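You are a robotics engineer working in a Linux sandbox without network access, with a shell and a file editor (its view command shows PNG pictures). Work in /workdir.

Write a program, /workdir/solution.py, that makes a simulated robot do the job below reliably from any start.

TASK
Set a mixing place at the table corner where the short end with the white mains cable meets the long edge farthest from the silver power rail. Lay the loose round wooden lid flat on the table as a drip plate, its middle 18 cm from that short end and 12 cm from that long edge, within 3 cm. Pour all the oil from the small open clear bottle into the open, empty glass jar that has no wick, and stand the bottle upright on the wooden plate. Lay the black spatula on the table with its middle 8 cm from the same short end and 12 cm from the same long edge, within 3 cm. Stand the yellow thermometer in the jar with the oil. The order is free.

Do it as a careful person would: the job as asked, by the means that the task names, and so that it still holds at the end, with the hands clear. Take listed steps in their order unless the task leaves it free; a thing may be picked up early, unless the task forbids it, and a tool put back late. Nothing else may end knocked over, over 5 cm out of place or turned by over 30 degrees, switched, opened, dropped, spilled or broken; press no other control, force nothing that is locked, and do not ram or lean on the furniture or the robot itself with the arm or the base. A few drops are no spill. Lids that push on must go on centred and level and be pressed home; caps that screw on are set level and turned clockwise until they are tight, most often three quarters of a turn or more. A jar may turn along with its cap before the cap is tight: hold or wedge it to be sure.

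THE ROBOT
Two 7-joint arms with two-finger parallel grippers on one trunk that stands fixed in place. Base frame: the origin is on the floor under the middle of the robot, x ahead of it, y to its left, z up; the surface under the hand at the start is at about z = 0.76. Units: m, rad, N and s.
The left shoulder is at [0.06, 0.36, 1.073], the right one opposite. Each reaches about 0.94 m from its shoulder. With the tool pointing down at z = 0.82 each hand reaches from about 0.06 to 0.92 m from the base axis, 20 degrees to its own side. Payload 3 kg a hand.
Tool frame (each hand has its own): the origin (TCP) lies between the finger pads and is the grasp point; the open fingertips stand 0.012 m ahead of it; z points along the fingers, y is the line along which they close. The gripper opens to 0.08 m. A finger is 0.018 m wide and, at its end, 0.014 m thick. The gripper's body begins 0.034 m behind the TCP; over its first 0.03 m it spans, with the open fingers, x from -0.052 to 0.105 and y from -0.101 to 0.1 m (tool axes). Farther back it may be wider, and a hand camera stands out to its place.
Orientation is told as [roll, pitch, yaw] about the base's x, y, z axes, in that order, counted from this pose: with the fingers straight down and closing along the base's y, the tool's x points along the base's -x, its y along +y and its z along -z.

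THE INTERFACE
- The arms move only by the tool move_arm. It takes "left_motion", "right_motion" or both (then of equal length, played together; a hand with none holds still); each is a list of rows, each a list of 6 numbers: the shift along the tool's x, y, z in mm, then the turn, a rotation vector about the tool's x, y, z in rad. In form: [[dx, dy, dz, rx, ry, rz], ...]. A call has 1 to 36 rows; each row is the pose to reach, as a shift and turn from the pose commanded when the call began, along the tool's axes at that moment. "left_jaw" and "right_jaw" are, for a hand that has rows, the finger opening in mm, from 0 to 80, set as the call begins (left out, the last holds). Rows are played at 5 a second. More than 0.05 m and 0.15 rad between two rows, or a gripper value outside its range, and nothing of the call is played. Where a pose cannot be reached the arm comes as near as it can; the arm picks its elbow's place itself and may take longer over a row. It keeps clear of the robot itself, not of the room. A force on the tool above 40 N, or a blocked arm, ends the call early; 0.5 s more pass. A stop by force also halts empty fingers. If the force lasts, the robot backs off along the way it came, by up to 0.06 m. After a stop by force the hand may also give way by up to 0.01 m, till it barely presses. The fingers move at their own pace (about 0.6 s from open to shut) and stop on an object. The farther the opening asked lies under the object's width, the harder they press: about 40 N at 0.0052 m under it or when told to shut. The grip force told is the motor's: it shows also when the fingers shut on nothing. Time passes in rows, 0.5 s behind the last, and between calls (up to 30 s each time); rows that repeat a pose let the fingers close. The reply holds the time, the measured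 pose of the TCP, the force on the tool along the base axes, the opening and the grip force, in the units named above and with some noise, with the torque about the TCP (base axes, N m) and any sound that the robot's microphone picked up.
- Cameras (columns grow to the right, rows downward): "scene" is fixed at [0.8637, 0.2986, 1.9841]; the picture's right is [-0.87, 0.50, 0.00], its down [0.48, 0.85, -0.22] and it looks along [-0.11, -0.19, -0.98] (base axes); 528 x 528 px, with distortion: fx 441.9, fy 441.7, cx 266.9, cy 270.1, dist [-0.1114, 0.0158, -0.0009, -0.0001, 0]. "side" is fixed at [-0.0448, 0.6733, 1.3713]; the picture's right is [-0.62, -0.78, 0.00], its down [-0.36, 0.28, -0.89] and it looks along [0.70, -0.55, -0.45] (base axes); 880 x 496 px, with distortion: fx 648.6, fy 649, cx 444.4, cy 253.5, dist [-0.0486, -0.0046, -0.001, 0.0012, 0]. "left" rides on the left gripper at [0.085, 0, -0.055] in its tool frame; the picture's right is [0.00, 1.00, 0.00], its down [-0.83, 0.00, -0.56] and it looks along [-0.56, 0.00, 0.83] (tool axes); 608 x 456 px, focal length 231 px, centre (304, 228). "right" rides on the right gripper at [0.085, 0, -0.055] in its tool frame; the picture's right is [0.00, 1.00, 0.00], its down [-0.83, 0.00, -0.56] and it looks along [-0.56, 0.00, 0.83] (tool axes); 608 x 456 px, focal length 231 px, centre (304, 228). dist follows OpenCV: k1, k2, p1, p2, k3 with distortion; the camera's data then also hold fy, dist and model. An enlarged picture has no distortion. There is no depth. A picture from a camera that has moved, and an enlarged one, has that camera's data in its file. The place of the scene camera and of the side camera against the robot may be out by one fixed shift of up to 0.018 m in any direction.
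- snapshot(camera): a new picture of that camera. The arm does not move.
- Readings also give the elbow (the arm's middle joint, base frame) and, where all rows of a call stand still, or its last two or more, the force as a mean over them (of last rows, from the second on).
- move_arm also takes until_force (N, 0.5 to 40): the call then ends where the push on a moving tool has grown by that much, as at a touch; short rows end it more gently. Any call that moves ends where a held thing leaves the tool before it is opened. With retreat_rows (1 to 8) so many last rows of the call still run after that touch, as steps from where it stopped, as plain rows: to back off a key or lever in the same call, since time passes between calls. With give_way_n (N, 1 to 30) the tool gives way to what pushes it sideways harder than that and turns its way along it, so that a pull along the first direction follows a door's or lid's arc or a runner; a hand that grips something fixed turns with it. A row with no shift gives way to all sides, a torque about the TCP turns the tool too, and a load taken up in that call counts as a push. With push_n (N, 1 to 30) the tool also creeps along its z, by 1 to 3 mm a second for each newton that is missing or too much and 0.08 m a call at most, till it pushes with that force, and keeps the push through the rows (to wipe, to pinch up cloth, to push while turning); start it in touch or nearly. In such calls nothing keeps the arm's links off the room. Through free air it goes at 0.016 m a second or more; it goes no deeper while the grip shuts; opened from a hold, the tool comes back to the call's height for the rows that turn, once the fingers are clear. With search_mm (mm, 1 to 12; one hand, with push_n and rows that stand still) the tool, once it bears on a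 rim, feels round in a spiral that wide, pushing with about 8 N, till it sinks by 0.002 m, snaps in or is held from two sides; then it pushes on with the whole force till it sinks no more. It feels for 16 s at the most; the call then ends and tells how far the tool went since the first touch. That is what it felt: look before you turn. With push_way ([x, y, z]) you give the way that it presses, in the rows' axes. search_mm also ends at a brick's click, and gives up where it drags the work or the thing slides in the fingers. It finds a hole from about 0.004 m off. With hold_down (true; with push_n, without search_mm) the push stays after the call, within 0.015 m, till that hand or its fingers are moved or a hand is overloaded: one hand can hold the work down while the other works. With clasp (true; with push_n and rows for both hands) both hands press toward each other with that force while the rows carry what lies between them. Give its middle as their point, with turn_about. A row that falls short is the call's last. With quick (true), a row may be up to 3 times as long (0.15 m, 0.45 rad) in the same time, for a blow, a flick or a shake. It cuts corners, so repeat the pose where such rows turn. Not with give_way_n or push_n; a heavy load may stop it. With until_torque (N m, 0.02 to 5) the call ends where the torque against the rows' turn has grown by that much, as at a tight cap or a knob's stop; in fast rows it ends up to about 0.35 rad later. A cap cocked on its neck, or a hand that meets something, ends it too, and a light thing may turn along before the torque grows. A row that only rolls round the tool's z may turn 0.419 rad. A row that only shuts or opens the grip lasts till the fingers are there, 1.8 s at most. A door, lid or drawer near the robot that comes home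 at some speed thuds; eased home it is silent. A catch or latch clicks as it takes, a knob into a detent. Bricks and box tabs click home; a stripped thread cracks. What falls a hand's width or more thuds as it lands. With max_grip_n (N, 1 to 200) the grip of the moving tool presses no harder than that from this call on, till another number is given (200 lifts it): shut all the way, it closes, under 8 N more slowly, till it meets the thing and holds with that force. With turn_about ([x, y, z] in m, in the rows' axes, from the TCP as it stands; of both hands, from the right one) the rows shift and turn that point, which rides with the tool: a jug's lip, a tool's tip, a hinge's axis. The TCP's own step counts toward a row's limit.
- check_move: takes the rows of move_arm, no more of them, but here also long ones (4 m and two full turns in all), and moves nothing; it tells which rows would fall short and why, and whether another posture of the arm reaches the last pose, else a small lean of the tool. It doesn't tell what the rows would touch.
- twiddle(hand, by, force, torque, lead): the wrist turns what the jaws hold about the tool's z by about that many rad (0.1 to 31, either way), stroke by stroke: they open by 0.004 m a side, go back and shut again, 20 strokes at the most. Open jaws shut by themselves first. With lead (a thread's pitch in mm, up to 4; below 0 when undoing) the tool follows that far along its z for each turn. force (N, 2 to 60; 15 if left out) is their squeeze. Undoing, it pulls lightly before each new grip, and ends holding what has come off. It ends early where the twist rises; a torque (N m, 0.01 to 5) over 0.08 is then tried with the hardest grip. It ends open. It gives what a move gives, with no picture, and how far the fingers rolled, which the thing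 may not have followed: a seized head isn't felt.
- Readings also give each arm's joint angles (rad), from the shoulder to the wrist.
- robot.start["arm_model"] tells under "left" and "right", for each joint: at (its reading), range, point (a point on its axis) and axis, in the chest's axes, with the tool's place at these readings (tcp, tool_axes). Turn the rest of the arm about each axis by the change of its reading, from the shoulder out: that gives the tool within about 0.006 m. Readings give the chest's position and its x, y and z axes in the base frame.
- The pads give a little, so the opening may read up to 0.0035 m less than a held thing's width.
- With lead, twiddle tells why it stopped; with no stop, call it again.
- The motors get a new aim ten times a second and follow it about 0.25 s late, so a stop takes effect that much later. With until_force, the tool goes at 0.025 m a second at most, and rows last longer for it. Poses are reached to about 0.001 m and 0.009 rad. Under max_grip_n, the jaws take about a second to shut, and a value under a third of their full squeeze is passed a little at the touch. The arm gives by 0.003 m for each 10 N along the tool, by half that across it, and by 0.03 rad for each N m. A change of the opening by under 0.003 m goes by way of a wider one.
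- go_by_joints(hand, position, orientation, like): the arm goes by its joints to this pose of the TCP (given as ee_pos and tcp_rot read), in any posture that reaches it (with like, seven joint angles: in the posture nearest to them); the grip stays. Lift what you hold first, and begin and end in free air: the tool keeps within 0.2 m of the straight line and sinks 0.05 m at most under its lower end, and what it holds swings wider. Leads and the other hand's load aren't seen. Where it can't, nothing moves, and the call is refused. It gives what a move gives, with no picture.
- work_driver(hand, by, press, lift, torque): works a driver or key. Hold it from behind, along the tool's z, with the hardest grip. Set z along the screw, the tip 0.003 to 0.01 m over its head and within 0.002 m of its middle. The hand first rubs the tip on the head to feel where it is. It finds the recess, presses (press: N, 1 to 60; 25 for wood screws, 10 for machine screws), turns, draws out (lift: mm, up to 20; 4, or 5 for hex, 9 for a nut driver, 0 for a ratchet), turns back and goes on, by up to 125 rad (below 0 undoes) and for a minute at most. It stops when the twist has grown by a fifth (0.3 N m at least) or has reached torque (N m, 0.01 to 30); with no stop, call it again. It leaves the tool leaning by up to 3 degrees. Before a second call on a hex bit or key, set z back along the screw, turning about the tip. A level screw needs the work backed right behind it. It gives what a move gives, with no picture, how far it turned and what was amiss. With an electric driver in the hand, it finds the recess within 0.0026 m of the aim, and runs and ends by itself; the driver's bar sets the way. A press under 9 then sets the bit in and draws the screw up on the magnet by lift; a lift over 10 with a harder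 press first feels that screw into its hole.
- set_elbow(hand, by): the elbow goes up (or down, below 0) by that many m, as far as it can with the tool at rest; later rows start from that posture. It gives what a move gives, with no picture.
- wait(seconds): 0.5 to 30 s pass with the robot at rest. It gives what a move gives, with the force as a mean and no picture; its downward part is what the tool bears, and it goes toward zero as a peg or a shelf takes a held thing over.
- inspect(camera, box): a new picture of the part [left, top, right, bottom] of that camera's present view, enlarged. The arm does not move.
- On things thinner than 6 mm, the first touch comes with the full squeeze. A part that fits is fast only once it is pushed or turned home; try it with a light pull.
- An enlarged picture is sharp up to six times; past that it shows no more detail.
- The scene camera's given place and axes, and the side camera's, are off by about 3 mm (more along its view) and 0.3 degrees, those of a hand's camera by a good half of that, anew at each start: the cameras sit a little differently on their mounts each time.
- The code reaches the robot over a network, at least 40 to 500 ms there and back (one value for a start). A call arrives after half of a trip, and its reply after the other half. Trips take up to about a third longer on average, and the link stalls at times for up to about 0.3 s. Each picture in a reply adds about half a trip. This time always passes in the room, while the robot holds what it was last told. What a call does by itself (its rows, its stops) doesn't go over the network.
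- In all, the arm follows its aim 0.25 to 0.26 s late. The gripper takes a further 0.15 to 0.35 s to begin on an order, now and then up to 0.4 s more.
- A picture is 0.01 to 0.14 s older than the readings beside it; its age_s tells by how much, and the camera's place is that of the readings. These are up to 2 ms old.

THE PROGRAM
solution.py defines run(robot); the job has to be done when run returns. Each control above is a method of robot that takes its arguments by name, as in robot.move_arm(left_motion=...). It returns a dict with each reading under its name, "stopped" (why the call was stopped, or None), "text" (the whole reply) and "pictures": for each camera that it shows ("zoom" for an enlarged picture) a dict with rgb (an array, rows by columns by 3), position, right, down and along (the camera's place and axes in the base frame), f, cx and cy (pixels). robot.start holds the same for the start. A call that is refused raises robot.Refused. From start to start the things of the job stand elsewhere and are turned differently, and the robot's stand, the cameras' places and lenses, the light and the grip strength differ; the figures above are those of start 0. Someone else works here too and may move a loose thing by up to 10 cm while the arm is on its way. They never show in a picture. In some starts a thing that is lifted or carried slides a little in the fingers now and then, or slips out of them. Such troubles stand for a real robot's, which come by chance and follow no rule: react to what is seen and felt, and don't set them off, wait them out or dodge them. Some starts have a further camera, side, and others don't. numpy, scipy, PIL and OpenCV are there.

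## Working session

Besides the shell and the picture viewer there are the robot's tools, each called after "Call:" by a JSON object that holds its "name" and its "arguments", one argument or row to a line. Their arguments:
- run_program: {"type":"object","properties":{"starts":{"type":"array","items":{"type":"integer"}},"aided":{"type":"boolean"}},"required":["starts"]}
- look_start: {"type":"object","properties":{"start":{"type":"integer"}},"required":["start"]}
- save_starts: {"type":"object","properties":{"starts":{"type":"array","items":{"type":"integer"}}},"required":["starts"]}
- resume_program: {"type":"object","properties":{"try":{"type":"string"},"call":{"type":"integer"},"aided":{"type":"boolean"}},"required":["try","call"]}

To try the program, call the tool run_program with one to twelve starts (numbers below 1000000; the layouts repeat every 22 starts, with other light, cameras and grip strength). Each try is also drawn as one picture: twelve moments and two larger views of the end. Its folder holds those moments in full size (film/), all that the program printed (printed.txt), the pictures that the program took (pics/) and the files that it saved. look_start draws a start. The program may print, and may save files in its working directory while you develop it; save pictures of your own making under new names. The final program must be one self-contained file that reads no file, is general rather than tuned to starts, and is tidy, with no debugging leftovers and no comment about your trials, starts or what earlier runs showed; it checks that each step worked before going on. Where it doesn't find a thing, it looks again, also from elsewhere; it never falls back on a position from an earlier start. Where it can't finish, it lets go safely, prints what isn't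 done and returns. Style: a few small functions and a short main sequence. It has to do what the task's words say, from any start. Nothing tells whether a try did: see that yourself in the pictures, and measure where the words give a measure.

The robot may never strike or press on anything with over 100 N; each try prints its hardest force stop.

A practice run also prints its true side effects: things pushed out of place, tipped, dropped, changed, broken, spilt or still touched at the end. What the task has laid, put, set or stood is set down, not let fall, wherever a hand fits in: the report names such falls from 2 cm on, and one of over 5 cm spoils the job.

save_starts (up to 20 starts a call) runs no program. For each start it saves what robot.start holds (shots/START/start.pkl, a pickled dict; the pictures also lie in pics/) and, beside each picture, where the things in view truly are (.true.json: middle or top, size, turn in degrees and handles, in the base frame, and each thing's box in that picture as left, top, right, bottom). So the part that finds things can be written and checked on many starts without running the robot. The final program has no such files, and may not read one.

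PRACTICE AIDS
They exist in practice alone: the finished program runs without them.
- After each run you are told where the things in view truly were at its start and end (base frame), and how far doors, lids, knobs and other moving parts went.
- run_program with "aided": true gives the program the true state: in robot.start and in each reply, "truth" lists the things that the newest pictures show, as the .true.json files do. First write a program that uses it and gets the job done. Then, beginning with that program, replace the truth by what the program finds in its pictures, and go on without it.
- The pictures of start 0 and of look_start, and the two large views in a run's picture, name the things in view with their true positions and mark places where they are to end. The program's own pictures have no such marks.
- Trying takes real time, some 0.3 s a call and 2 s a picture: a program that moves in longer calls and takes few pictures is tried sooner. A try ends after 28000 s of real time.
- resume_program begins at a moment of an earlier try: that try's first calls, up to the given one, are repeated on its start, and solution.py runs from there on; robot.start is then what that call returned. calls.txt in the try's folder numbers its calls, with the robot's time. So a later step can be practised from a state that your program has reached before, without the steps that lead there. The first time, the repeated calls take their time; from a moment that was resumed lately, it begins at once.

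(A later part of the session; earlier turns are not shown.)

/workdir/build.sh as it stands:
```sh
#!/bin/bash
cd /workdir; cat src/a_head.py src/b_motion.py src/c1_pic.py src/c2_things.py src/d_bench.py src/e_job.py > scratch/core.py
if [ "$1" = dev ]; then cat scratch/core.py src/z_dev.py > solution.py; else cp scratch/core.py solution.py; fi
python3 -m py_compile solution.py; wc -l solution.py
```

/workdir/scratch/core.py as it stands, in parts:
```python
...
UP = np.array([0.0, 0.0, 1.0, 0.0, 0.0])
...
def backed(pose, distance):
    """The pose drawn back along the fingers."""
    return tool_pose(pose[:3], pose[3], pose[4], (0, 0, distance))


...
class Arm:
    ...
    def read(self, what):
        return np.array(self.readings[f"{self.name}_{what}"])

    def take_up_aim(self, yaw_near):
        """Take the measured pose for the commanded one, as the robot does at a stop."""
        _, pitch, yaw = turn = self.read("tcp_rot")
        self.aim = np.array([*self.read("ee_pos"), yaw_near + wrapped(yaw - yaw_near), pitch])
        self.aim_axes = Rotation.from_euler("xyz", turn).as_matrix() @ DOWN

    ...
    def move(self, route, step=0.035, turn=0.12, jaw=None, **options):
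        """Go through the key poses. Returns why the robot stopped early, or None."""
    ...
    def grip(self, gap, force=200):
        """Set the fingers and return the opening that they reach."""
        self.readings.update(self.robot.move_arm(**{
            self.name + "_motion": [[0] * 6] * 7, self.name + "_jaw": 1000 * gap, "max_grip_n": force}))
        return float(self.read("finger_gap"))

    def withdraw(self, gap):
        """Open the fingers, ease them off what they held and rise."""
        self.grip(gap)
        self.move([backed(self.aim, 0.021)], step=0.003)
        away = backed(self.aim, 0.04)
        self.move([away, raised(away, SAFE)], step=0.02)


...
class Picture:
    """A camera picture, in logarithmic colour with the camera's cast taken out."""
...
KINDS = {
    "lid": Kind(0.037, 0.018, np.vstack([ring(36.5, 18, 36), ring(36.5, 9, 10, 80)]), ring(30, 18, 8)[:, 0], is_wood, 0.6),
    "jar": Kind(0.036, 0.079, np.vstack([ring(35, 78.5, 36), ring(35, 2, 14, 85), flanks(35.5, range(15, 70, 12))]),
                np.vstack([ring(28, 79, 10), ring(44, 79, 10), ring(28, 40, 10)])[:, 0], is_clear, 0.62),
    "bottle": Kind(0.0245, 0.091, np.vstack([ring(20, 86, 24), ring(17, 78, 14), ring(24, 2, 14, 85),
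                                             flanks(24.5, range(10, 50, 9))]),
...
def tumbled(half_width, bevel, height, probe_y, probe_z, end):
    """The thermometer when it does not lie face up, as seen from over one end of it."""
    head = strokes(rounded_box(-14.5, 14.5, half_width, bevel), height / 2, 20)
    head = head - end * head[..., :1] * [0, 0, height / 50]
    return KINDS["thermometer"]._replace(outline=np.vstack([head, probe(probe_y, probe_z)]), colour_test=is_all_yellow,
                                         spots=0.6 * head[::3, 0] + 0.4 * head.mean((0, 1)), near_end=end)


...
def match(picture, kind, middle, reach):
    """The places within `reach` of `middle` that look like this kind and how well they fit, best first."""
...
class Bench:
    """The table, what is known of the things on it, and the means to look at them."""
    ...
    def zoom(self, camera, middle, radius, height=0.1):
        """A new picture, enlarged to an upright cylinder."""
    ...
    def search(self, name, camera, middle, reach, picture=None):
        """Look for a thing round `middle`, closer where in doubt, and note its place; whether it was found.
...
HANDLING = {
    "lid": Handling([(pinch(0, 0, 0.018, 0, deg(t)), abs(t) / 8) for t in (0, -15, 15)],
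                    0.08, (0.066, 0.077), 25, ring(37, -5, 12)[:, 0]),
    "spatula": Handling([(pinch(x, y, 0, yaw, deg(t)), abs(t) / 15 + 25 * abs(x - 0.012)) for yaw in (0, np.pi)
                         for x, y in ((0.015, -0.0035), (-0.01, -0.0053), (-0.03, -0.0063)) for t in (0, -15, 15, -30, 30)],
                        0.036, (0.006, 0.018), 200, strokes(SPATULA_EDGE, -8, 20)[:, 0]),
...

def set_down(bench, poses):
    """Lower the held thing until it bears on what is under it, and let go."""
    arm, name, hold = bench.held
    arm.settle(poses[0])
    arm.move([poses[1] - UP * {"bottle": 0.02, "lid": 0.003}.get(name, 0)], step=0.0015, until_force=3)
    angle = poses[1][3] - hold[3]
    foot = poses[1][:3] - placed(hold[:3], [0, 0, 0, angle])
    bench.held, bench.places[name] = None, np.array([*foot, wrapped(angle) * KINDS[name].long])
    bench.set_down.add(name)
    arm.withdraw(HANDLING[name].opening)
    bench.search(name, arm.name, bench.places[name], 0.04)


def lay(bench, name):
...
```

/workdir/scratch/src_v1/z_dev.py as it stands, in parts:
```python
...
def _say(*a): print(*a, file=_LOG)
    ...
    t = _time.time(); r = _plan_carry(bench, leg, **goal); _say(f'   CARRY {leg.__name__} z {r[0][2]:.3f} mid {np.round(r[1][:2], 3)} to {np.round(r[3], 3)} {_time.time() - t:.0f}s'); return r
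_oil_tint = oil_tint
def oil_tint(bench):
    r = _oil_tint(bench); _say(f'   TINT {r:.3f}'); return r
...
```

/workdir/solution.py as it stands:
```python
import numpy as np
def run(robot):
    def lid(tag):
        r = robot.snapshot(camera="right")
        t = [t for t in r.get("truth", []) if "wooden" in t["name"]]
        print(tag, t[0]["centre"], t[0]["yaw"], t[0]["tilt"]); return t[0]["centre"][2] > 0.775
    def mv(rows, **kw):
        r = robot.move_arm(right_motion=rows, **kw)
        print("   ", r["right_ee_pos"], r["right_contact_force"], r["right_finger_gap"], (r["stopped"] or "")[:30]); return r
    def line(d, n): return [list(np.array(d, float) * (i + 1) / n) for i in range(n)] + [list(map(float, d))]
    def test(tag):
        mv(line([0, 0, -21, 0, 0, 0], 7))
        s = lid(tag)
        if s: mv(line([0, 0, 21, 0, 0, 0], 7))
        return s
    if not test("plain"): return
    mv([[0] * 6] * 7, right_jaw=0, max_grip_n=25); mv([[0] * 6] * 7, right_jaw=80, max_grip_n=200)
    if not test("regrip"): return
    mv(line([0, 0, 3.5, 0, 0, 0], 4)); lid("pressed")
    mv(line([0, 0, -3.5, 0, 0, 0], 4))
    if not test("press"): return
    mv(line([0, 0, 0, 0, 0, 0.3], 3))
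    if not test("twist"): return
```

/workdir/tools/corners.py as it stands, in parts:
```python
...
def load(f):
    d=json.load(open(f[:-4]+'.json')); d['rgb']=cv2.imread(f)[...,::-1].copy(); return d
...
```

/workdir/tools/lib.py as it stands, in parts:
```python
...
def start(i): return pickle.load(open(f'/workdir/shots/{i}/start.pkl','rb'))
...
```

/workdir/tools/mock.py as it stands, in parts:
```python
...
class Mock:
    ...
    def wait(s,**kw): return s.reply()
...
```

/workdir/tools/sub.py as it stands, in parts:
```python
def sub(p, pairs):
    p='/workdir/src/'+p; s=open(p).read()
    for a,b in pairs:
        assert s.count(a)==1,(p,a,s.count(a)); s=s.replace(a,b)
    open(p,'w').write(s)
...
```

```bash
cd /workdir; ls runs/033_start219/pics | tail -8; python3 -c "
from PIL import Image, ImageDraw
import glob
fs=sorted(glob.glob('runs/033_start219/pics/*right.png'))[-2:]
S=Image.new('RGB',(2*608,456))
for i,f in enumerate(fs):
    im=Image.open(f).convert('RGB'); ImageDraw.Draw(im).text((3,3),f,fill=(255,255,0)); S.paste(im,(i*608,0))
S.save('view/a.png')
"
python3 - <<'E'
s=open('/workdir/solution.py').read()
a='''    mv([[0] * 6] * 7, right_jaw=0, max_grip_n=25); mv([[0] * 6] * 7, right_jaw=80, max_grip_n=200)
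    if not test("regrip"): return
'''
s=s.replace(a,'')+a
open('/workdir/solution.py','w').write(s)
E
cat src/c2_things.py
```

```text
036_right.json
036_right.png
042_right.json
042_right.png
# ---------------------------------------------------------------- the things

def strokes(corners, z, count, closed=True):
    """Short strokes spread evenly along a polygon at height z, all given in mm."""
    corners = np.array([*corners, corners[0]] if closed else corners, float)
    run = np.append(0, np.cumsum(np.linalg.norm(np.diff(corners, axis=0), axis=1)))
    at = (np.arange(count)[:, None] + 0.5) * run[-1] / count + [-0.5, 0.5]
    return np.stack([np.interp(at, run, corners[:, 0]), np.interp(at, run, corners[:, 1]), np.full(at.shape, z)], -1) / 1000


def ring(radius, z, count, span=180):
    """Strokes along a circle, to `span` degrees on both sides of the x axis."""
    return strokes(radius * heading(deg(np.linspace(-span, span, 181)))[:, :2], z, count, False)


def flanks(radius, heights):
    """Strokes along both sides of an upright cylinder that is seen from its x side."""
    return np.vstack([strokes([(-1, y), (1, y)], z, 1, False) for z in heights for y in (-radius, radius)])


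def rounded_box(x0, x1, half, bevel):
    side = [(x0, half - bevel), (x0 + 0.3 * bevel, half - 0.3 * bevel), (x0 + bevel, half),
            (x1 - bevel, half), (x1 - 0.3 * bevel, half - 0.3 * bevel), (x1, half - bevel)]
    return side + [(x, -y) for x, y in side[::-1]]


def probe(y, z):
    """Strokes along both sides of the thermometer's probe."""
    return np.vstack([strokes([(20, y + side), (150, y + side)], z, 10, False) for side in (1.8, -1.8)])


def ramp(value, low, high):
    return np.clip((value - low) / (high - low), 0, 1)


def is_wood(colours):
    """Warm in colour, or too overexposed to tell."""
    return np.maximum(ramp(np.median(colours[..., 0] - colours[..., 2], -1), 0.1, 0.2),
                      0.75 * ramp(np.median(colours.mean(-1), -1), 5.35, 5.45))


def is_yellow(colours):
    return ramp(np.median(colours[..., 1] - colours[..., 2], -1), 0.25, 0.55)


def is_all_yellow(colours):
    return is_yellow(colours[..., None, :]).min(-1)


def is_black(colours):
    return ramp(np.median(colours.mean(-1), -1), 4.8, 4.4)


def is_pale(colours):
    return ramp(np.percentile(colours.mean(-1), 25, -1), 4.3, 4.7)


def is_clear(colours):
    """Given three rings of colours (mouth, round it, body): nothing reddish, and no bright cap on the mouth."""
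    mouth, around, body = np.split(colours, 3, -2)
    reddish = np.maximum(*(np.median(part[..., 0] - part[..., 1], -1) for part in (mouth, body)))
    return ramp(reddish, 0.08, 0.04) * ramp(mouth.mean(-1).min(-1) - around.mean(-1).min(-1), 1.0, 0.6)


def is_any_colour(colours):
    return np.ones(colours.shape[:-2])


class Kind(NamedTuple):
    """What a thing looks like, in its own axes with the origin under it."""
    radius: float
    height: float
    outline: np.ndarray
    spots: np.ndarray
    colour_test: Callable
    least_fit: float
    long: bool = False
    near_end: int = 0

    @property
    def extent(self):
        return np.hypot(self.outline[..., 0], self.outline[..., 1]).max()


SPATULA_EDGE = ((-103, -7), (-100, -2), (-93, 0), (-50, -0.5), (0, 0.5), (38, 4.5), (53, 16), (65, 19), (80, 19), (95, 16),
                (102, 9), (103.5, -18), (80, -19.5), (55, -19), (38, -9.5), (25, -7.5), (0, -10), (-45, -13.5), (-90, -14.5),
                (-99, -12))
PROBE_TIP = np.array([0.154, 0, 0.006])
KINDS = {
    "lid": Kind(0.037, 0.018, np.vstack([ring(36.5, 18, 36), ring(36.5, 9, 10, 80)]), ring(30, 18, 8)[:, 0], is_wood, 0.6),
    "jar": Kind(0.036, 0.079, np.vstack([ring(35, 78.5, 36), ring(35, 2, 14, 85), flanks(35.5, range(15, 70, 12))]),
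                np.vstack([ring(28, 79, 10), ring(44, 79, 10), ring(28, 40, 10)])[:, 0], is_clear, 0.62),
    "bottle": Kind(0.0245, 0.091, np.vstack([ring(20, 86, 24), ring(17, 78, 14), ring(24, 2, 14, 85),
                                             flanks(24.5, range(10, 50, 9))]),
                   np.vstack([ring(11, 91, 8), ring(30, 91, 8), ring(19, 45, 8)])[:, 0], is_clear, 0.6),
    "spatula": Kind(0.0, 0.012, np.vstack([strokes(SPATULA_EDGE, 6, 36), strokes(SPATULA_EDGE[5:15], 4, 16, False)]),
                    strokes([(-80, -7), (0, -5), (90, 0)], 6, 7, False)[:, 0], is_black, 0.68, True),
    "thermometer": Kind(0.028, 0.028, np.vstack([
        strokes(rounded_box(-14.5, 14.5, 22.5, 10), 25, 16), strokes(rounded_box(-11.5, 3.5, 13, 1), 28, 10),
        strokes(rounded_box(5, 12, 16.5, 2), 28, 8), probe(0, 7)]),
        np.array([(x, y, 0.027) for x in (-0.006, 0.0) for y in (-0.018, 0.018)]), is_yellow, 0.5, True),
    "melter": Kind(0.075, 0.187, ring(58, 175, 36), ring(46, 184, 12)[:, 0], is_pale, 0.65),
    "closed jar": Kind(0.038, 0.092, ring(35.5, 88, 36), ring(28, 88, 12)[:, 0], is_pale, 0.65),
}


def tumbled(half_width, bevel, height, probe_y, probe_z, end):
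    """The thermometer when it does not lie face up, as seen from over one end of it."""
    head = strokes(rounded_box(-14.5, 14.5, half_width, bevel), height / 2, 20)
    head = head - end * head[..., :1] * [0, 0, height / 50]
    return KINDS["thermometer"]._replace(outline=np.vstack([head, probe(probe_y, probe_z)]), colour_test=is_all_yellow,
                                         spots=0.6 * head[::3, 0] + 0.4 * head.mean((0, 1)), near_end=end)


FACE_DOWN_OR_ON_EDGE = [tumbled(*shape, end) for end in (1, -1)
                        for shape in ((22.5, 10, 28, 0, 20), (13, 3, 48, 9.5, 14), (13, 3, 48, -9.5, 14))]
HELD_OUTLINES = {"bottle": ((1, ring(20.2, 88, 36)), (0.4, ring(16.4, 88, 36)), (-0.7, ring(23, 88, 36))),
                 "thermometer": ((1, KINDS["thermometer"].outline - [0, 0, 0.002]),)}


def climb(score, guesses, steps, slack):
    """Improve the best guesses in ever smaller steps; returns them and their scores, best first."""
    moves = np.array(list(itertools.product(*[(0, -step, step) if step else (0,) for step in steps])))
    values = np.concatenate([score(part, slack) for part in np.array_split(guesses, len(guesses) // 4000 + 1)])
    guesses, keep = guesses[np.argsort(-values)], 240
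    while slack > 0.0004:
        moves, slack, guesses, keep = moves / 2, slack / 2, guesses[:keep], max(keep // 2, 12)
        for _ in range(2):
            near = guesses[:, None] + moves
            values = score(near, max(slack, 0.001))
            guesses, first = np.unique(near[np.arange(len(near)), values.argmax(1)].round(6), axis=0, return_index=True)
            values = values.max(1)[first]
        order = np.argsort(-values)
        guesses, values = guesses[order], values[order]
    return guesses, values


def kind_at(name, place):
    """What a thing looks like at this place; on the plate, the bottle takes its colour and stands out less."""
    return KINDS[name]._replace(colour_test=is_any_colour, least_fit=0.52) if place[2] > TABLE + 0.01 else KINDS[name]


def match(picture, kind, middle, reach):
    """The places within `reach` of `middle` that look like this kind and how well they fit, best first."""
    def colour_fit(places):
        facing = kind.near_end * np.sum((picture.position - places[..., :3]) * heading(places[..., 3]), -1) >= 0
        return facing * kind.colour_test(picture.colours(placed(kind.spots, places)))

    def score(places, slack):
        if not kind.long:
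            places = places.copy()
            places[..., 3] = np.arctan2(picture.position[1] - places[..., 1], picture.position[0] - places[..., 0])
        return picture.edge_fit(placed(kind.outline, places), slack) * colour_fit(places)

    cell, turn = (0.007, deg(7.5)) if kind.long else (0.004, 0.0)
    spots = table_grid(middle, 0.0, reach, cell).reshape(-1, 3) + [0, 0, middle[2] - TABLE]
    spots = spots[apart(spots, middle) <= reach]
    close = np.linalg.norm(picture.position - middle[:3]) < 0.25
    angles = middle[3] + turn * (np.arange(-3, 4) if close else np.arange(-24, 24)) if kind.long else [0.0]
    guesses = np.column_stack([np.repeat(spots, len(angles), 0), np.tile(angles, len(spots))])
    guesses = guesses[colour_fit(guesses) > 0.3]
    if not len(guesses):
        return []
    rise = 0.003 if close and not kind.long else 0
    found = []
    for place, fit in zip(*climb(score, guesses, [cell, cell, rise, turn], cell)):
        if all(apart(place, other) > 0.02 for other, _ in found):
            found.append((np.array([*place[:2], middle[2], wrapped(place[3])]), fit))
    return found


def find(picture, name, middle, reach):
    """The likely places of a thing and their fits; a thermometer may have tumbled."""
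    def best_fit(found):
        return found[0][1] if found else 0

    found = match(picture, kind_at(name, middle), middle, reach)
    if name == "thermometer" and best_fit(found) < 0.65:
        return max([found] + [match(picture, kind, middle, reach) for kind in FACE_DOWN_OR_ON_EDGE], key=best_fit)
    return found


def held_fit(picture, pose, holds, outline, slack):
    """How well the outline of the thing in the hand lies along edges, for each of the holds."""
    in_tool = (outline.reshape(-1, 3) - holds[..., None, :3]) @ rotation(holds)
    return picture.edge_fit(from_tool(pose, in_tool).reshape(*holds.shape[:-1], -1, 2, 3), slack)


def find_hold(picture, pose, name, hold):
    """The hold on a thing as the hand camera shows it, and how well it fits."""
    def score(holds, slack):
        return sum(weight * held_fit(picture, pose, holds, outline, slack) for weight, outline in HELD_OUTLINES[name])

    shifts = np.arange(-0.021, 0.022, 0.003)
    guesses = hold + np.array(list(itertools.product(shifts, [0], shifts, [0], [0])))
    holds, fits = climb(score, guesses, [0.003, 0.002, 0.003, deg(2) * KINDS[name].long, 0], 0.003)
    return holds[0], fits[0]


def find_swing(picture, pose, hold):
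    """How far the bottle has swung in the fingers, judged by its floor as seen through its mouth; 0 if unclear."""
    mouth, swings = (0, 0, 0.088), deg(np.arange(-20, 13))
    holds = np.array([tool_pose(mouth, hold[3], hold[4] + swing, to_tool(hold, mouth)) for swing in swings])
    fits = held_fit(picture, pose, holds, ring(21.5, 3, 36), 0.001)
    return swings[fits.argmax()] * (fits.max() > 0.7)
```

View /workdir/view/a.png

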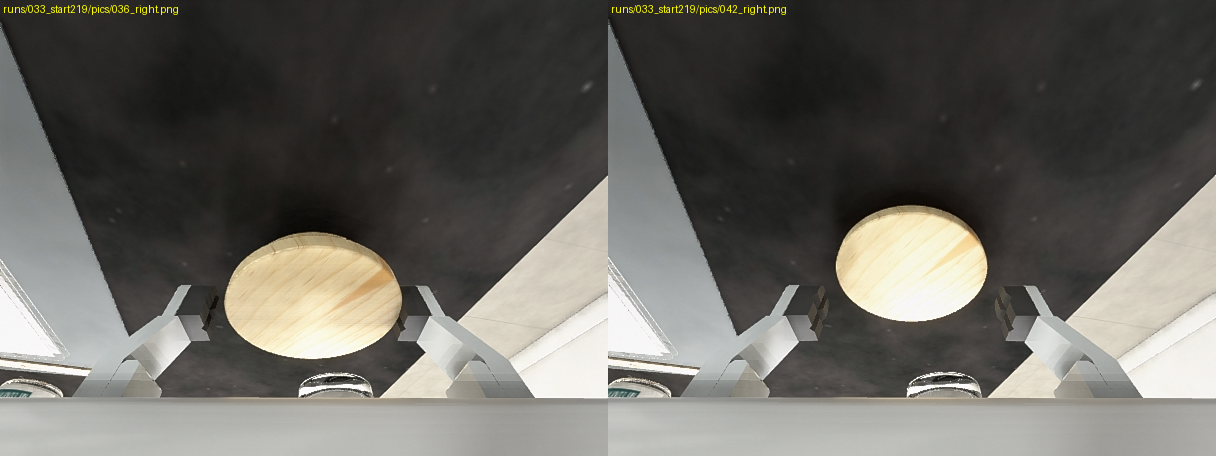

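Call:
{"name": "resume_program", "arguments": {
  "try": "027_start219",
  "call": 25,
  "aided": true
}}

```text
start 219: the program ran to its end; ended at 61 s after 8 calls; force stops 0; side effects: none; picture: runs/034_start219/film.png
truly, at the start (base frame, m): wooden lid middle [0.643, -0.163, 0.771], turned -135.0 degrees; class table top [1.167, 0.417, 0.76], turned -135.0 degrees; oil bottle middle [0.746, 0.004, 0.805], turned -43.0 degrees; candle jar middle [0.503, 0.156, 0.8], turned -23.0 degrees; spatula middle [0.606, 0.187, 0.765], turned -45.0 degrees; thermometer middle [0.702, 0.26, 0.775], turned -135.0 degrees; jar top [0.503, 0.156, 0.77], turned -23.0 degrees; bottle stand middle [1.269, 0.191, 0.78], turned -135.0 degrees; melter lid middle [0.839, -0.065, 0.938], turned -127.0 degrees; melter lid middle [0.925, 0.15, 0.938], turned 124.0 degrees; probe cap middle [0.649, 0.312, 0.766], turned -135.0 degrees; laminated guide middle [0.765, 0.297, 0.761], turned -134.0 degrees; laminated menu middle [0.769, 0.295, 0.762], turned -134.0 degrees; screw lid middle [0.844, 0.073, 0.84], turned -152.0 degrees; work mat middle [0.778, 0.283, 0.76], turned -135.0 degrees; melter handle middle [0.848, 0.005, 0.875], turned to 0.0 degrees (shut 0.0, open 132.0)
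truly, at the end (base frame, m): wooden lid middle [0.438, -0.002, 0.768], turned -141.0 degrees; class table top [1.167, 0.417, 0.76], turned -135.0 degrees; oil bottle middle [0.746, 0.004, 0.805], turned -43.0 degrees; candle jar middle [0.503, 0.156, 0.8], turned -23.0 degrees; spatula middle [0.606, 0.187, 0.765], turned -45.0 degrees; thermometer middle [0.702, 0.26, 0.775], turned -135.0 degrees; jar top [0.503, 0.156, 0.77], turned -23.0 degrees; bottle stand middle [1.269, 0.191, 0.78], turned -135.0 degrees; wick sticker middle [0.644, 0.021, 0.762], turned -121.0 degrees; sticker backing middle [0.644, 0.023, 0.761], turned -121.0 degrees; wick tube middle [0.496, -0.244, 0.766], turned -132.0 degrees; wick holder middle [0.7, -0.027, 0.762], turned -48.0 degrees; laminated menu middle [0.686, -0.194, 0.761], turned -43.0 degrees; laminated guide middle [0.689, -0.195, 0.762], turned -44.0 degrees; work mat middle [0.698, -0.194, 0.76], turned -43.0 degrees; wick tube middle [0.757, 0.095, 0.767], turned -42.0 degrees
truly, parts that move: melter handle turns from 0 (shut) to 132 (open) degrees: 0 at the start, 0 to 0 on the way, 0 at the end
    [0.4408, -0.0021, 0.7969] [-0.6, -0.5, 0.7] 0.0799 
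plain [0.437, -0.001, 0.789] -141.0 0
    [0.4413, -0.0023, 0.7768] [-0.4, 0.2, -0.6] 0.0799 
    [0.4415, -0.0013, 0.774] [-0.6, -1.1, -0.4] 0.0799 
pressed [0.437, -0.002, 0.768] -141.0 0
    [0.4411, -0.0023, 0.7762] [-0.3, 0.2, 0.3] 0.0799 
    [0.4412, -0.0022, 0.7974] [-1.1, 0.2, 0.3] 0.0799 
press [0.438, -0.002, 0.768] -141.0 0
```

```bash
cd /workdir; cat > tools/cling.py <<'E'
import glob,re,sys,numpy as np,collections
N=collections.Counter()
for d in sorted(glob.glob('/workdir/runs/'+(sys.argv[1] if len(sys.argv)>1 else '')+'*/log.txt')):
    pos={}; ev=[]; cur=None
    for l in open(d):
        m=re.match(r'(\d+) t=(\S+) (\S+)',l)
        if m: ev.append(dict(n=int(m[1]),l=l,cur=cur,pos=dict(pos)))
        elif 'GRASP' in l: cur=l.split()[1]
        elif 'TRUTH' in l:
            for nm,c in re.findall(r'([a-z][a-z ]+) \[(.*?)\]',l[12:]): pos[nm.strip()]=np.array(eval(c))
            ev[-1]['pos']=dict(pos)
    mv=[e for e in ev if ' move_arm ' in e['l']]
    for i,e in enumerate(mv[1:-2],1):
        g0=re.search(r'gap (\S+) g(\S+)',mv[i-1]['l']); g1=re.search(r'gap (\S+) g(\S+)',e['l'])
        if g0 and g1 and float(g0[2])>5 and float(g0[1])>0.004 and float(g1[2])<3 and '_jaw' in e['l'] and e['cur']:
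            k=[k for k in e['pos'] if e['cur'] in k]
            if not k: continue
            k=k[0]; N[k]+=1
            p=[x['pos'][k] for x in mv[i-1:i+3]]
            dd=np.round(np.diff(p,axis=0)*1000).astype(int)
            lim=25 if k=='thermometer' else 2.4
            if np.linalg.norm(dd,axis=1).max()>lim or dd[1:,2].max()>3: print(d.split('/')[-2],e['n'],k,dd.tolist())
print(N)
E
python3 tools/cling.py
```

```text
014_start3 67 oil bottle [[-1, -4, -2], [0, 0, 0], [0, 0, 0]]
015_start11 124 thermometer [[4, -25, -19], [0, 0, 0], [0, 0, 0]]
015_start12 46 spatula [[0, 0, -3], [0, 0, 0], [0, 0, 0]]
016_start15 42 spatula [[0, 0, -3], [0, 0, 0], [0, 0, 0]]
016_start15 111 thermometer [[15, -18, -18], [0, 0, 0], [0, 0, 0]]
016_start20 44 spatula [[0, 0, -3], [0, 0, 0], [0, 0, 0]]
016_start21 98 oil bottle [[-3, -3, -2], [0, 0, 0], [0, 0, 0]]
016_start6 62 oil bottle [[0, 4, -2], [0, 0, 0], [0, 0, 0]]
018_start22 127 thermometer [[-18, -16, -21], [0, 0, 0], [0, 0, 0]]
018_start24 86 oil bottle [[3, 3, -2], [0, 0, 0], [0, 0, 0]]
018_start25 127 thermometer [[8, -27, -21], [0, 0, 0], [0, 0, 0]]
018_start26 88 oil bottle [[2, 2, -2], [0, 0, 0], [0, 0, 0]]
018_start27 49 spatula [[0, 0, -4], [0, 0, 0], [0, 0, 0]]
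018_start29 146 thermometer [[70, -51, -78], [0, 0, 0], [0, 0, 0]]
018_start31 84 oil bottle [[1, -2, -1], [0, 0, 0], [0, 0, 0]]
018_start31 109 spatula [[0, 0, -3], [0, 0, 0], [0, 0, 0]]
019_start33 52 spatula [[-1, -1, -2], [0, 0, 0], [0, 0, 0]]
020_start39 71 oil bottle [[0, 0, -30], [0, 0, 0], [0, 0, 0]]
020_start40 71 oil bottle [[0, -1, -29], [0, 0, 0], [0, 0, 0]]
020_start40 108 oil bottle [[3, -1, -2], [0, 0, 0], [0, 0, 0]]
020_start40 148 oil bottle [[4, -1, -2], [0, 0, 0], [0, 0, 0]]
020_start41 72 oil bottle [[-16, 20, -28], [15, -19, -4], [0, 0, 0]]
020_start42 76 oil bottle [[0, 0, -30], [0, 0, 0], [0, 0, 0]]
020_start42 149 oil bottle [[-2, -5, -2], [0, 0, 0], [0, 0, 0]]
020_start42 223 oil bottle [[-1, -3, -2], [0, 0, 0], [0, 0, 0]]
020_start43 70 oil bottle [[-1, -1, -30], [0, 0, 0], [0, 0, 0]]
020_start43 106 oil bottle [[-6, 1, -3], [0, 0, 0], [0, 0, 0]]
020_start43 214 oil bottle [[-7, -1, -2], [-2, 1, -1], [0, 0, 0]]
021_start39 121 thermometer [[137, -122, -864], [0, 0, 0], [0, 0, 0]]
021_start40 100 oil bottle [[-2, -1, -1], [0, 0, 0], [0, 0, 0]]
021_start40 125 thermometer [[-5, 10, -99], [0, 0, 0], [0, 0, 0]]
021_start41 122 thermometer [[88, -321, -155], [0, 0, 0], [0, 0, 0]]
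021_start42 126 thermometer [[-7, 14, -112], [0, 0, 0], [0, 0, 0]]
022_start41 126 thermometer [[-46, 298, -898], [0, 0, 0], [0, 0, 0]]
022_start43 95 oil bottle [[-1, -2, -2], [0, 0, 0], [0, 0, 0]]
022_start43 120 thermometer [[153, -141, -112], [0, 0, 0], [0, 0, 0]]
022_start45 95 oil bottle [[5, 3, -3], [0, 0, 0], [0, 0, 0]]
022_start45 120 thermometer [[26, 52, -113], [0, 0, 0], [0, 0, 0]]
022_start46 96 oil bottle [[4, 6, -3], [0, 0, 0], [0, 0, 0]]
022_start46 121 thermometer [[178, -93, -138], [0, 0, 0], [0, 0, 0]]
023_start47 75 oil bottle [[-2, -4, -2], [0, 0, 0], [0, 0, 0]]
023_start49 97 oil bottle [[-3, -4, -2], [0, 0, 0], [0, 0, 0]]
Counter({'oil bottle': 69, 'thermometer': 55, 'wooden lid': 54, 'spatula': 54})
```

```bash
cd /workdir; cp -r src scratch/src_v2; cat tools/sub.py; cat src/c1_pic.py | sed -n 1,80p
```

```text
def sub(p, pairs):
    p='/workdir/src/'+p; s=open(p).read()
    for a,b in pairs:
        assert s.count(a)==1,(p,a,s.count(a)); s=s.replace(a,b)
    open(p,'w').write(s)
def between(p,a,b,new):
    p='/workdir/src/'+p; s=open(p).read(); i=s.index(a); j=s.index(b,i) if b else len(s); open(p,'w').write(s[:i]+new+s[j:])
# ---------------------------------------------------------------- pictures

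class Picture:
    """A camera picture, in logarithmic colour with the camera's cast taken out."""

    def __init__(self, data, shift=0.0):
        self.data, self.position = data, np.array(data["position"]) + shift
        self.axes = np.array([data["right"], data["down"], data["along"]]).T
        self.size = np.array(data["rgb"].shape[1::-1])
        colour = np.log(data["rgb"].astype(np.float32) + 12)
        self.colour = colour - np.median(colour - colour.mean(2, keepdims=True), axis=(0, 1))
        self.edge_maps = {}

    def pixels(self, points):
        """Where points in the base frame lie in the picture, as complex numbers column + 1j * row."""
        seen = (points - self.position) @ self.axes
        flat = (seen[..., 0] + 1j * seen[..., 1]) / np.maximum(seen[..., 2], 1e-3)
        if "dist" in self.data:
            square = np.minimum(np.abs(flat) ** 2, 1.5)
            flat = flat * (1 + self.data["dist"][0] * square + self.data["dist"][1] * square ** 2)
        return self.data["f"] * flat + complex(self.data["cx"] - 0.5, self.data["cy"] - 0.5)

    def shows(self, points):
        at = self.pixels(points)
        return (at.real > 1) & (at.imag > 1) & (at.real < self.size[0] - 2) & (at.imag < self.size[1] - 2)

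    def colours(self, points):
        return sample(self.colour, self.pixels(points))

    def edge_map(self, blur):
        """Per pixel a complex number: twice the angle of the gradient, and how much it stands out."""
        if not self.edge_maps:
            slope = slopes(cv2.GaussianBlur(self.colour, (0, 0), 0.8))
            square = (slope ** 2).sum(2)
            self.edge_maps[0] = np.dstack([square.real, square.imag, (np.abs(slope) ** 2).sum(2)])
        if blur not in self.edge_maps:
            raw = self.edge_maps[0]
            near, wide = cv2.GaussianBlur(raw, (0, 0), blur), cv2.GaussianBlur(raw[..., 2], (0, 0), 2 * blur + 1)
            level = 0.7 * near[..., 2] + 0.3 * wide + 2 * np.median(raw[..., 2]) + 1e-6
            self.edge_maps[blur] = (near[..., :2] / level[..., None]).astype(np.float32)
        return self.edge_maps[blur]

    def edge_fit(self, strokes, slack):
        """How well the strokes (..., n, 2, 3) lie along edges, give or take `slack` metres."""
        ends = self.pixels(strokes)
        distance = np.linalg.norm(strokes.reshape(-1, 3)[::97].mean(0) - self.position)
        blur = float(np.clip(np.round(0.5 * slack * self.data["f"] / distance, 1), 0.7, 25))
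        edges = sample(self.edge_map(blur), ends.mean(-1))
        direction = (ends[..., 1] - ends[..., 0]) ** 2
        fits = -(edges[..., 0] * direction.real + edges[..., 1] * direction.imag) / (np.abs(direction) + 1e-9)
        return fits.mean(-1) / np.maximum((edges[..., 0] != 0).mean(-1), 0.7)


def sample(image, at):
    """The image's values at complex pixel places; zero outside."""
    flat = np.resize(at.astype(np.complex64), (at.size // 1000 + 1, 1000))
    values = cv2.remap(image, flat.view(np.float32).reshape(*flat.shape, 2), None, cv2.INTER_LINEAR)
    return values.reshape(flat.size, -1)[:at.size].reshape(*at.shape, -1)


def slopes(image):
    """The gradient of an image as complex numbers."""
    return (cv2.Sobel(image, cv2.CV_32F, 1, 0) + 1j * cv2.Sobel(image, cv2.CV_32F, 0, 1)) / 8


def table_grid(middle, angle, reach, cell):
    """A square of points at table height; its columns run along `angle`."""
    steps = np.arange(-reach, reach + cell / 2, cell)
    return (np.array([*middle[:2], TABLE]) + steps[None, :, None] * heading(angle)
            + steps[:, None, None] * heading(angle + np.pi / 2))


def hand_camera_shift(picture, pose, gap):
    """The correction of a hand camera's place, along its right, that makes the fingers mirror images."""
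    finger = np.array(list(itertools.product([0.009], gap / 2 + np.arange(-0.002, 0.02, 0.0004),
                                             np.arange(-0.022, 0.014, 0.0004))))

    def edges(points):
        return sample(picture.edge_map(0.7), picture.pixels(from_tool(pose, points)))
```

```bash
cd /workdir; python3 - <<'E'
import sys; sys.path.insert(0,'tools')
from sub import sub
sub('c2_things.py',[('''def find(picture, name, middle, reach):
    """The likely places of a thing and their fits; a thermometer may have tumbled."""
    def best_fit(found):
        return found[0][1] if found else 0

''','''def best_fit(found):
    return found[0][1] if found else 0


def find(picture, name, middle, reach):
    """The likely places of a thing and their fits; a thermometer may have tumbled."""
''')])
sub('b_motion.py',[('''    def withdraw(self, gap):
        """Open the fingers, ease them off what they held and rise."""
        self.grip(gap)
        self.move([backed(self.aim, 0.021)], step=0.003)
        away''','''    def ease_off(self, gap):
        """Open the fingers and draw them just clear of what they held."""
        self.grip(gap)
        self.move([backed(self.aim, 0.021)], step=0.003)

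    def withdraw(self):
        away''')])
sub('e_job.py',[('''def set_down(bench, poses):
''','''def clings(bench, arm, name, rest):
    """Whether a thing that was let go at the pose `rest` is seen to have come along with the open fingers."""
    place, kind = bench.places[name], KINDS[name]
    picture = bench.zoom(arm.name, place, kind.extent + 0.02, kind.height + 0.02)
    stayed = best_fit(find(picture, name, place, 0.02))
    came_along = best_fit(find(picture, name, place + [*(arm.aim - rest)[:3], 0], 0.02))
    return came_along > max(stayed + 0.15, kind.least_fit)


def release(bench, arm, name):
    """Let go of a thing that has been set down; if it clings to a finger, press it down and let go anew."""
    handling, rest = HANDLING[name], arm.aim.copy()
    arm.ease_off(handling.opening)
    for _ in range(3):
        if not clings(bench, arm, name, rest):
            break
        arm.move([rest - UP * 0.003], step=0.003, until_force=3)
        arm.grip(0, handling.force)
        arm.ease_off(handling.opening)
    arm.withdraw()


def set_down(bench, poses):
'''),
('''    bench.set_down.add(name)
    arm.withdraw(HANDLING[name].opening)
    bench.search(''','''    bench.set_down.add(name)
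    release(bench, arm, name)
    bench.search('''),
('''    bench.set_down.add(name)
    arm.withdraw(HANDLING[name].opening)

''','''    bench.set_down.add(name)
    arm.ease_off(HANDLING[name].opening)
    arm.withdraw()

'''),
('''            arm.withdraw(HANDLING[name].opening)
''','''            arm.ease_off(HANDLING[name].opening)
            arm.withdraw()
''')])
sub('z_dev.py',[('_oil_tint = oil_tint\n','''_clings = clings
def clings(bench, arm, name, rest):
    r = _clings(bench, arm, name, rest); _say(f'   CLINGS {name} {r}'); return r
_oil_tint = oil_tint
''')])
E
./build.sh dev; cd scratch; python3 - <<'E'
from core import *
import json
from PIL import Image
for n in ('036','042'):
    d=json.load(open(f'../runs/033_start219/pics/{n}_right.json')); d['rgb']=np.array(Image.open(f'../runs/033_start219/pics/{n}_right.png').convert('RGB'))
    p=Picture(d); place=np.array([0.441,-0.002,0.76,0])
    print(n,[[ (np.round(a,3),round(float(b),2)) for a,b in find(p,'lid',place+[0,0,z,0],0.02)[:1]] for z in (0,0.021)])
E
```

```text
1306 solution.py
036 [[(array([0.438, 0.   , 0.76 , 0.   ]), 0.46)], [(array([ 0.437, -0.002,  0.781,  0.   ]), 0.94)]]
042 [[(array([ 0.441, -0.003,  0.76 ,  0.   ]), 0.8)], [(array([ 0.441, -0.003,  0.781,  0.   ]), 0.32)]]
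```

```bash
cd /workdir; ls shots/219; python3 - <<'E'
import pickle,base64,zlib,numpy as np
s=pickle.load(open('shots/219/start.pkl','rb'))
probe='''
def run(robot):
    global _spy
    now = robot.start
    _spy = Spy(robot)
    _spy.start = _pickle.load(open('/workdir/shots/219/start.pkl', 'rb'))
    bench = Bench(_spy); arm = bench.arms[1]
    arm.readings.update(now); arm.take_up_aim(1.0)
    bench.places['lid'] = np.array([0.441, -0.002, TABLE, 0])
    release(bench, arm, 'lid')
    _spy.wait(seconds=3)
    print(open('log.txt').read()[-4500:] if 0 else '')
'''
open('solution.py','a').write(probe)
E
```

```text
pics
start.pkl
```

Call:
{"name": "resume_program", "arguments": {
  "try": "027_start219",
  "call": 24,
  "aided": true
}}

```text
start 219: the program ran to its end; ended at 71 s after 10 calls; force stops 0; side effects: none; picture: runs/035_start219/film.png
truly, at the start (base frame, m): wooden lid middle [0.643, -0.163, 0.771], turned -135.0 degrees; class table top [1.167, 0.417, 0.76], turned -135.0 degrees; oil bottle middle [0.746, 0.004, 0.805], turned -43.0 degrees; candle jar middle [0.503, 0.156, 0.8], turned -23.0 degrees; spatula middle [0.606, 0.187, 0.765], turned -45.0 degrees; thermometer middle [0.702, 0.26, 0.775], turned -135.0 degrees; jar top [0.503, 0.156, 0.77], turned -23.0 degrees; bottle stand middle [1.269, 0.191, 0.78], turned -135.0 degrees; melter lid middle [0.839, -0.065, 0.938], turned -127.0 degrees; melter lid middle [0.925, 0.15, 0.938], turned 124.0 degrees; probe cap middle [0.649, 0.312, 0.766], turned -135.0 degrees; laminated guide middle [0.765, 0.297, 0.761], turned -134.0 degrees; laminated menu middle [0.769, 0.295, 0.762], turned -134.0 degrees; screw lid middle [0.844, 0.073, 0.84], turned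 -152.0 degrees; work mat middle [0.778, 0.283, 0.76], turned -135.0 degrees; melter handle middle [0.848, 0.005, 0.875], turned to 0.0 degrees (shut 0.0, open 132.0)
truly, at the end (base frame, m): wooden lid middle [0.44, -0.004, 0.768], turned -141.0 degrees; class table top [1.167, 0.417, 0.76], turned -135.0 degrees; oil bottle middle [0.746, 0.004, 0.805], turned -43.0 degrees; candle jar middle [0.503, 0.156, 0.8], turned -23.0 degrees; spatula middle [0.606, 0.187, 0.765], turned -45.0 degrees; thermometer middle [0.702, 0.26, 0.775], turned -135.0 degrees; jar top [0.503, 0.156, 0.77], turned -23.0 degrees; bottle stand middle [1.269, 0.191, 0.78], turned -135.0 degrees; wick sticker middle [0.644, 0.021, 0.762], turned -121.0 degrees; sticker backing middle [0.644, 0.023, 0.761], turned -121.0 degrees; wick tube middle [0.496, -0.244, 0.766], turned -132.0 degrees; wick holder middle [0.7, -0.027, 0.762], turned -48.0 degrees; laminated menu middle [0.686, -0.194, 0.761], turned -43.0 degrees; laminated guide middle [0.689, -0.195, 0.762], turned -44.0 degrees; melter lid middle [0.839, -0.065, 0.938], turned -127.0 degrees; work mat middle [0.698, -0.194, 0.76], turned -43.0 degrees
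truly, parts that move: melter handle turns from 0 (shut) to 132 (open) degrees: 0 at the start, 0 to 0 on the way, 0 at the end
```

```bash
cd /workdir; sed 's/ q\[.*\]//' runs/035_start219/log.txt | cut -c1-200; ./build.sh dev
```

```text
0 t=47.1 start  STOPPED stopped in row 19 (right hand): the force on the tool changed by as much as was asked; the commanded pose now lies on the row's line, as far along as the tool got
      TRUTH wooden lid [0.44, -0.003, 0.769] y-140.0 t0; oil bottle [0.746, 0.004, 0.805] y-43.0 t0; candle jar [0.503, 0.156, 0.8] y-23.0 t0; spatula [0.606, 0.187, 0.765] y-45.0 t4; thermometer [0.7
1 t=50.1 move_arm right_jaw=80.0 max_grip_n=200 right[7] p[0.441, -0.0021, 0.7769] r[0.002, -0.002, 1.014] F[0.2, -0.8, -0.4] gap 0.0802 g0.1
      TRUTH wooden lid [0.437, -0.001, 0.769] y-140.0 t0
2 t=52.4 move_arm  right[8] p[0.4408, -0.0023, 0.7974] r[0.002, -0.003, 1.014] F[0.4, 0.2, 0.2] gap 0.0802 g0.0
      TRUTH wooden lid [0.437, -0.001, 0.789] y-141.0 t0
3 t=None inspect camera=right box=[156, 158, 453, 387]
   FIND lid d=0.13 reach=0.02 fits 0.51 err right 0.5 xy 0.3,1.2 0.2s
   FIND lid d=0.11 reach=0.02 fits 0.94 err right 0.0 xy -0.5,-0.0 0.1s
   CLINGS lid True
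4 t=55.5 move_arm until_force=3 right[9] p[0.4412, -0.0019, 0.7731] r[0.002, -0.002, 1.014] F[0.8, 0.5, 0.3] gap 0.0802 g0.1
      TRUTH wooden lid [0.438, -0.002, 0.768] y-141.0 t0
5 t=58.0 move_arm right_jaw=0 max_grip_n=25 right[7] p[0.4412, -0.0019, 0.7731] r[0.002, -0.002, 1.014] F[0.1, -0.2, -0.2] gap 0.072 g24.7
      TRUTH wooden lid [0.44, -0.004, 0.769] y-141.0 t0
6 t=60.5 move_arm right_jaw=80.0 max_grip_n=200 right[7] p[0.4411, -0.0019, 0.7731] r[0.002, -0.002, 1.014] F[0.4, 1.0, -0.6] gap 0.0797 g0.0
7 t=62.8 move_arm  right[8] p[0.4412, -0.002, 0.7948] r[0.002, -0.002, 1.014] F[0.3, -0.6, 0.1] gap 0.0797 g0.0
8 t=None inspect camera=right box=[152, 159, 459, 393]
   FIND lid d=0.12 reach=0.02 fits 1.03 err right 0.5 xy 0.2,1.3 0.1s
   FIND lid d=0.11 reach=0.02 fits 0.28/0.27/0.15 err right 0.0 xy -9.0,20.5 0.1s
   CLINGS lid False
9 t=66.8 move_arm  right[14] p[0.4404, -0.0023, 1.0296] r[0.002, -0.002, 1.014] F[-0.3, -0.6, 0.3] gap 0.0797 g0.0
10 t=70.5 wait seconds=3 F[0.3, -0.2, -0.1] [-0.3, -0.3, 0.7] T[-0.04, 0.02, -0.02] [-0.02, -0.01, 0.0]
1306 solution.py
```

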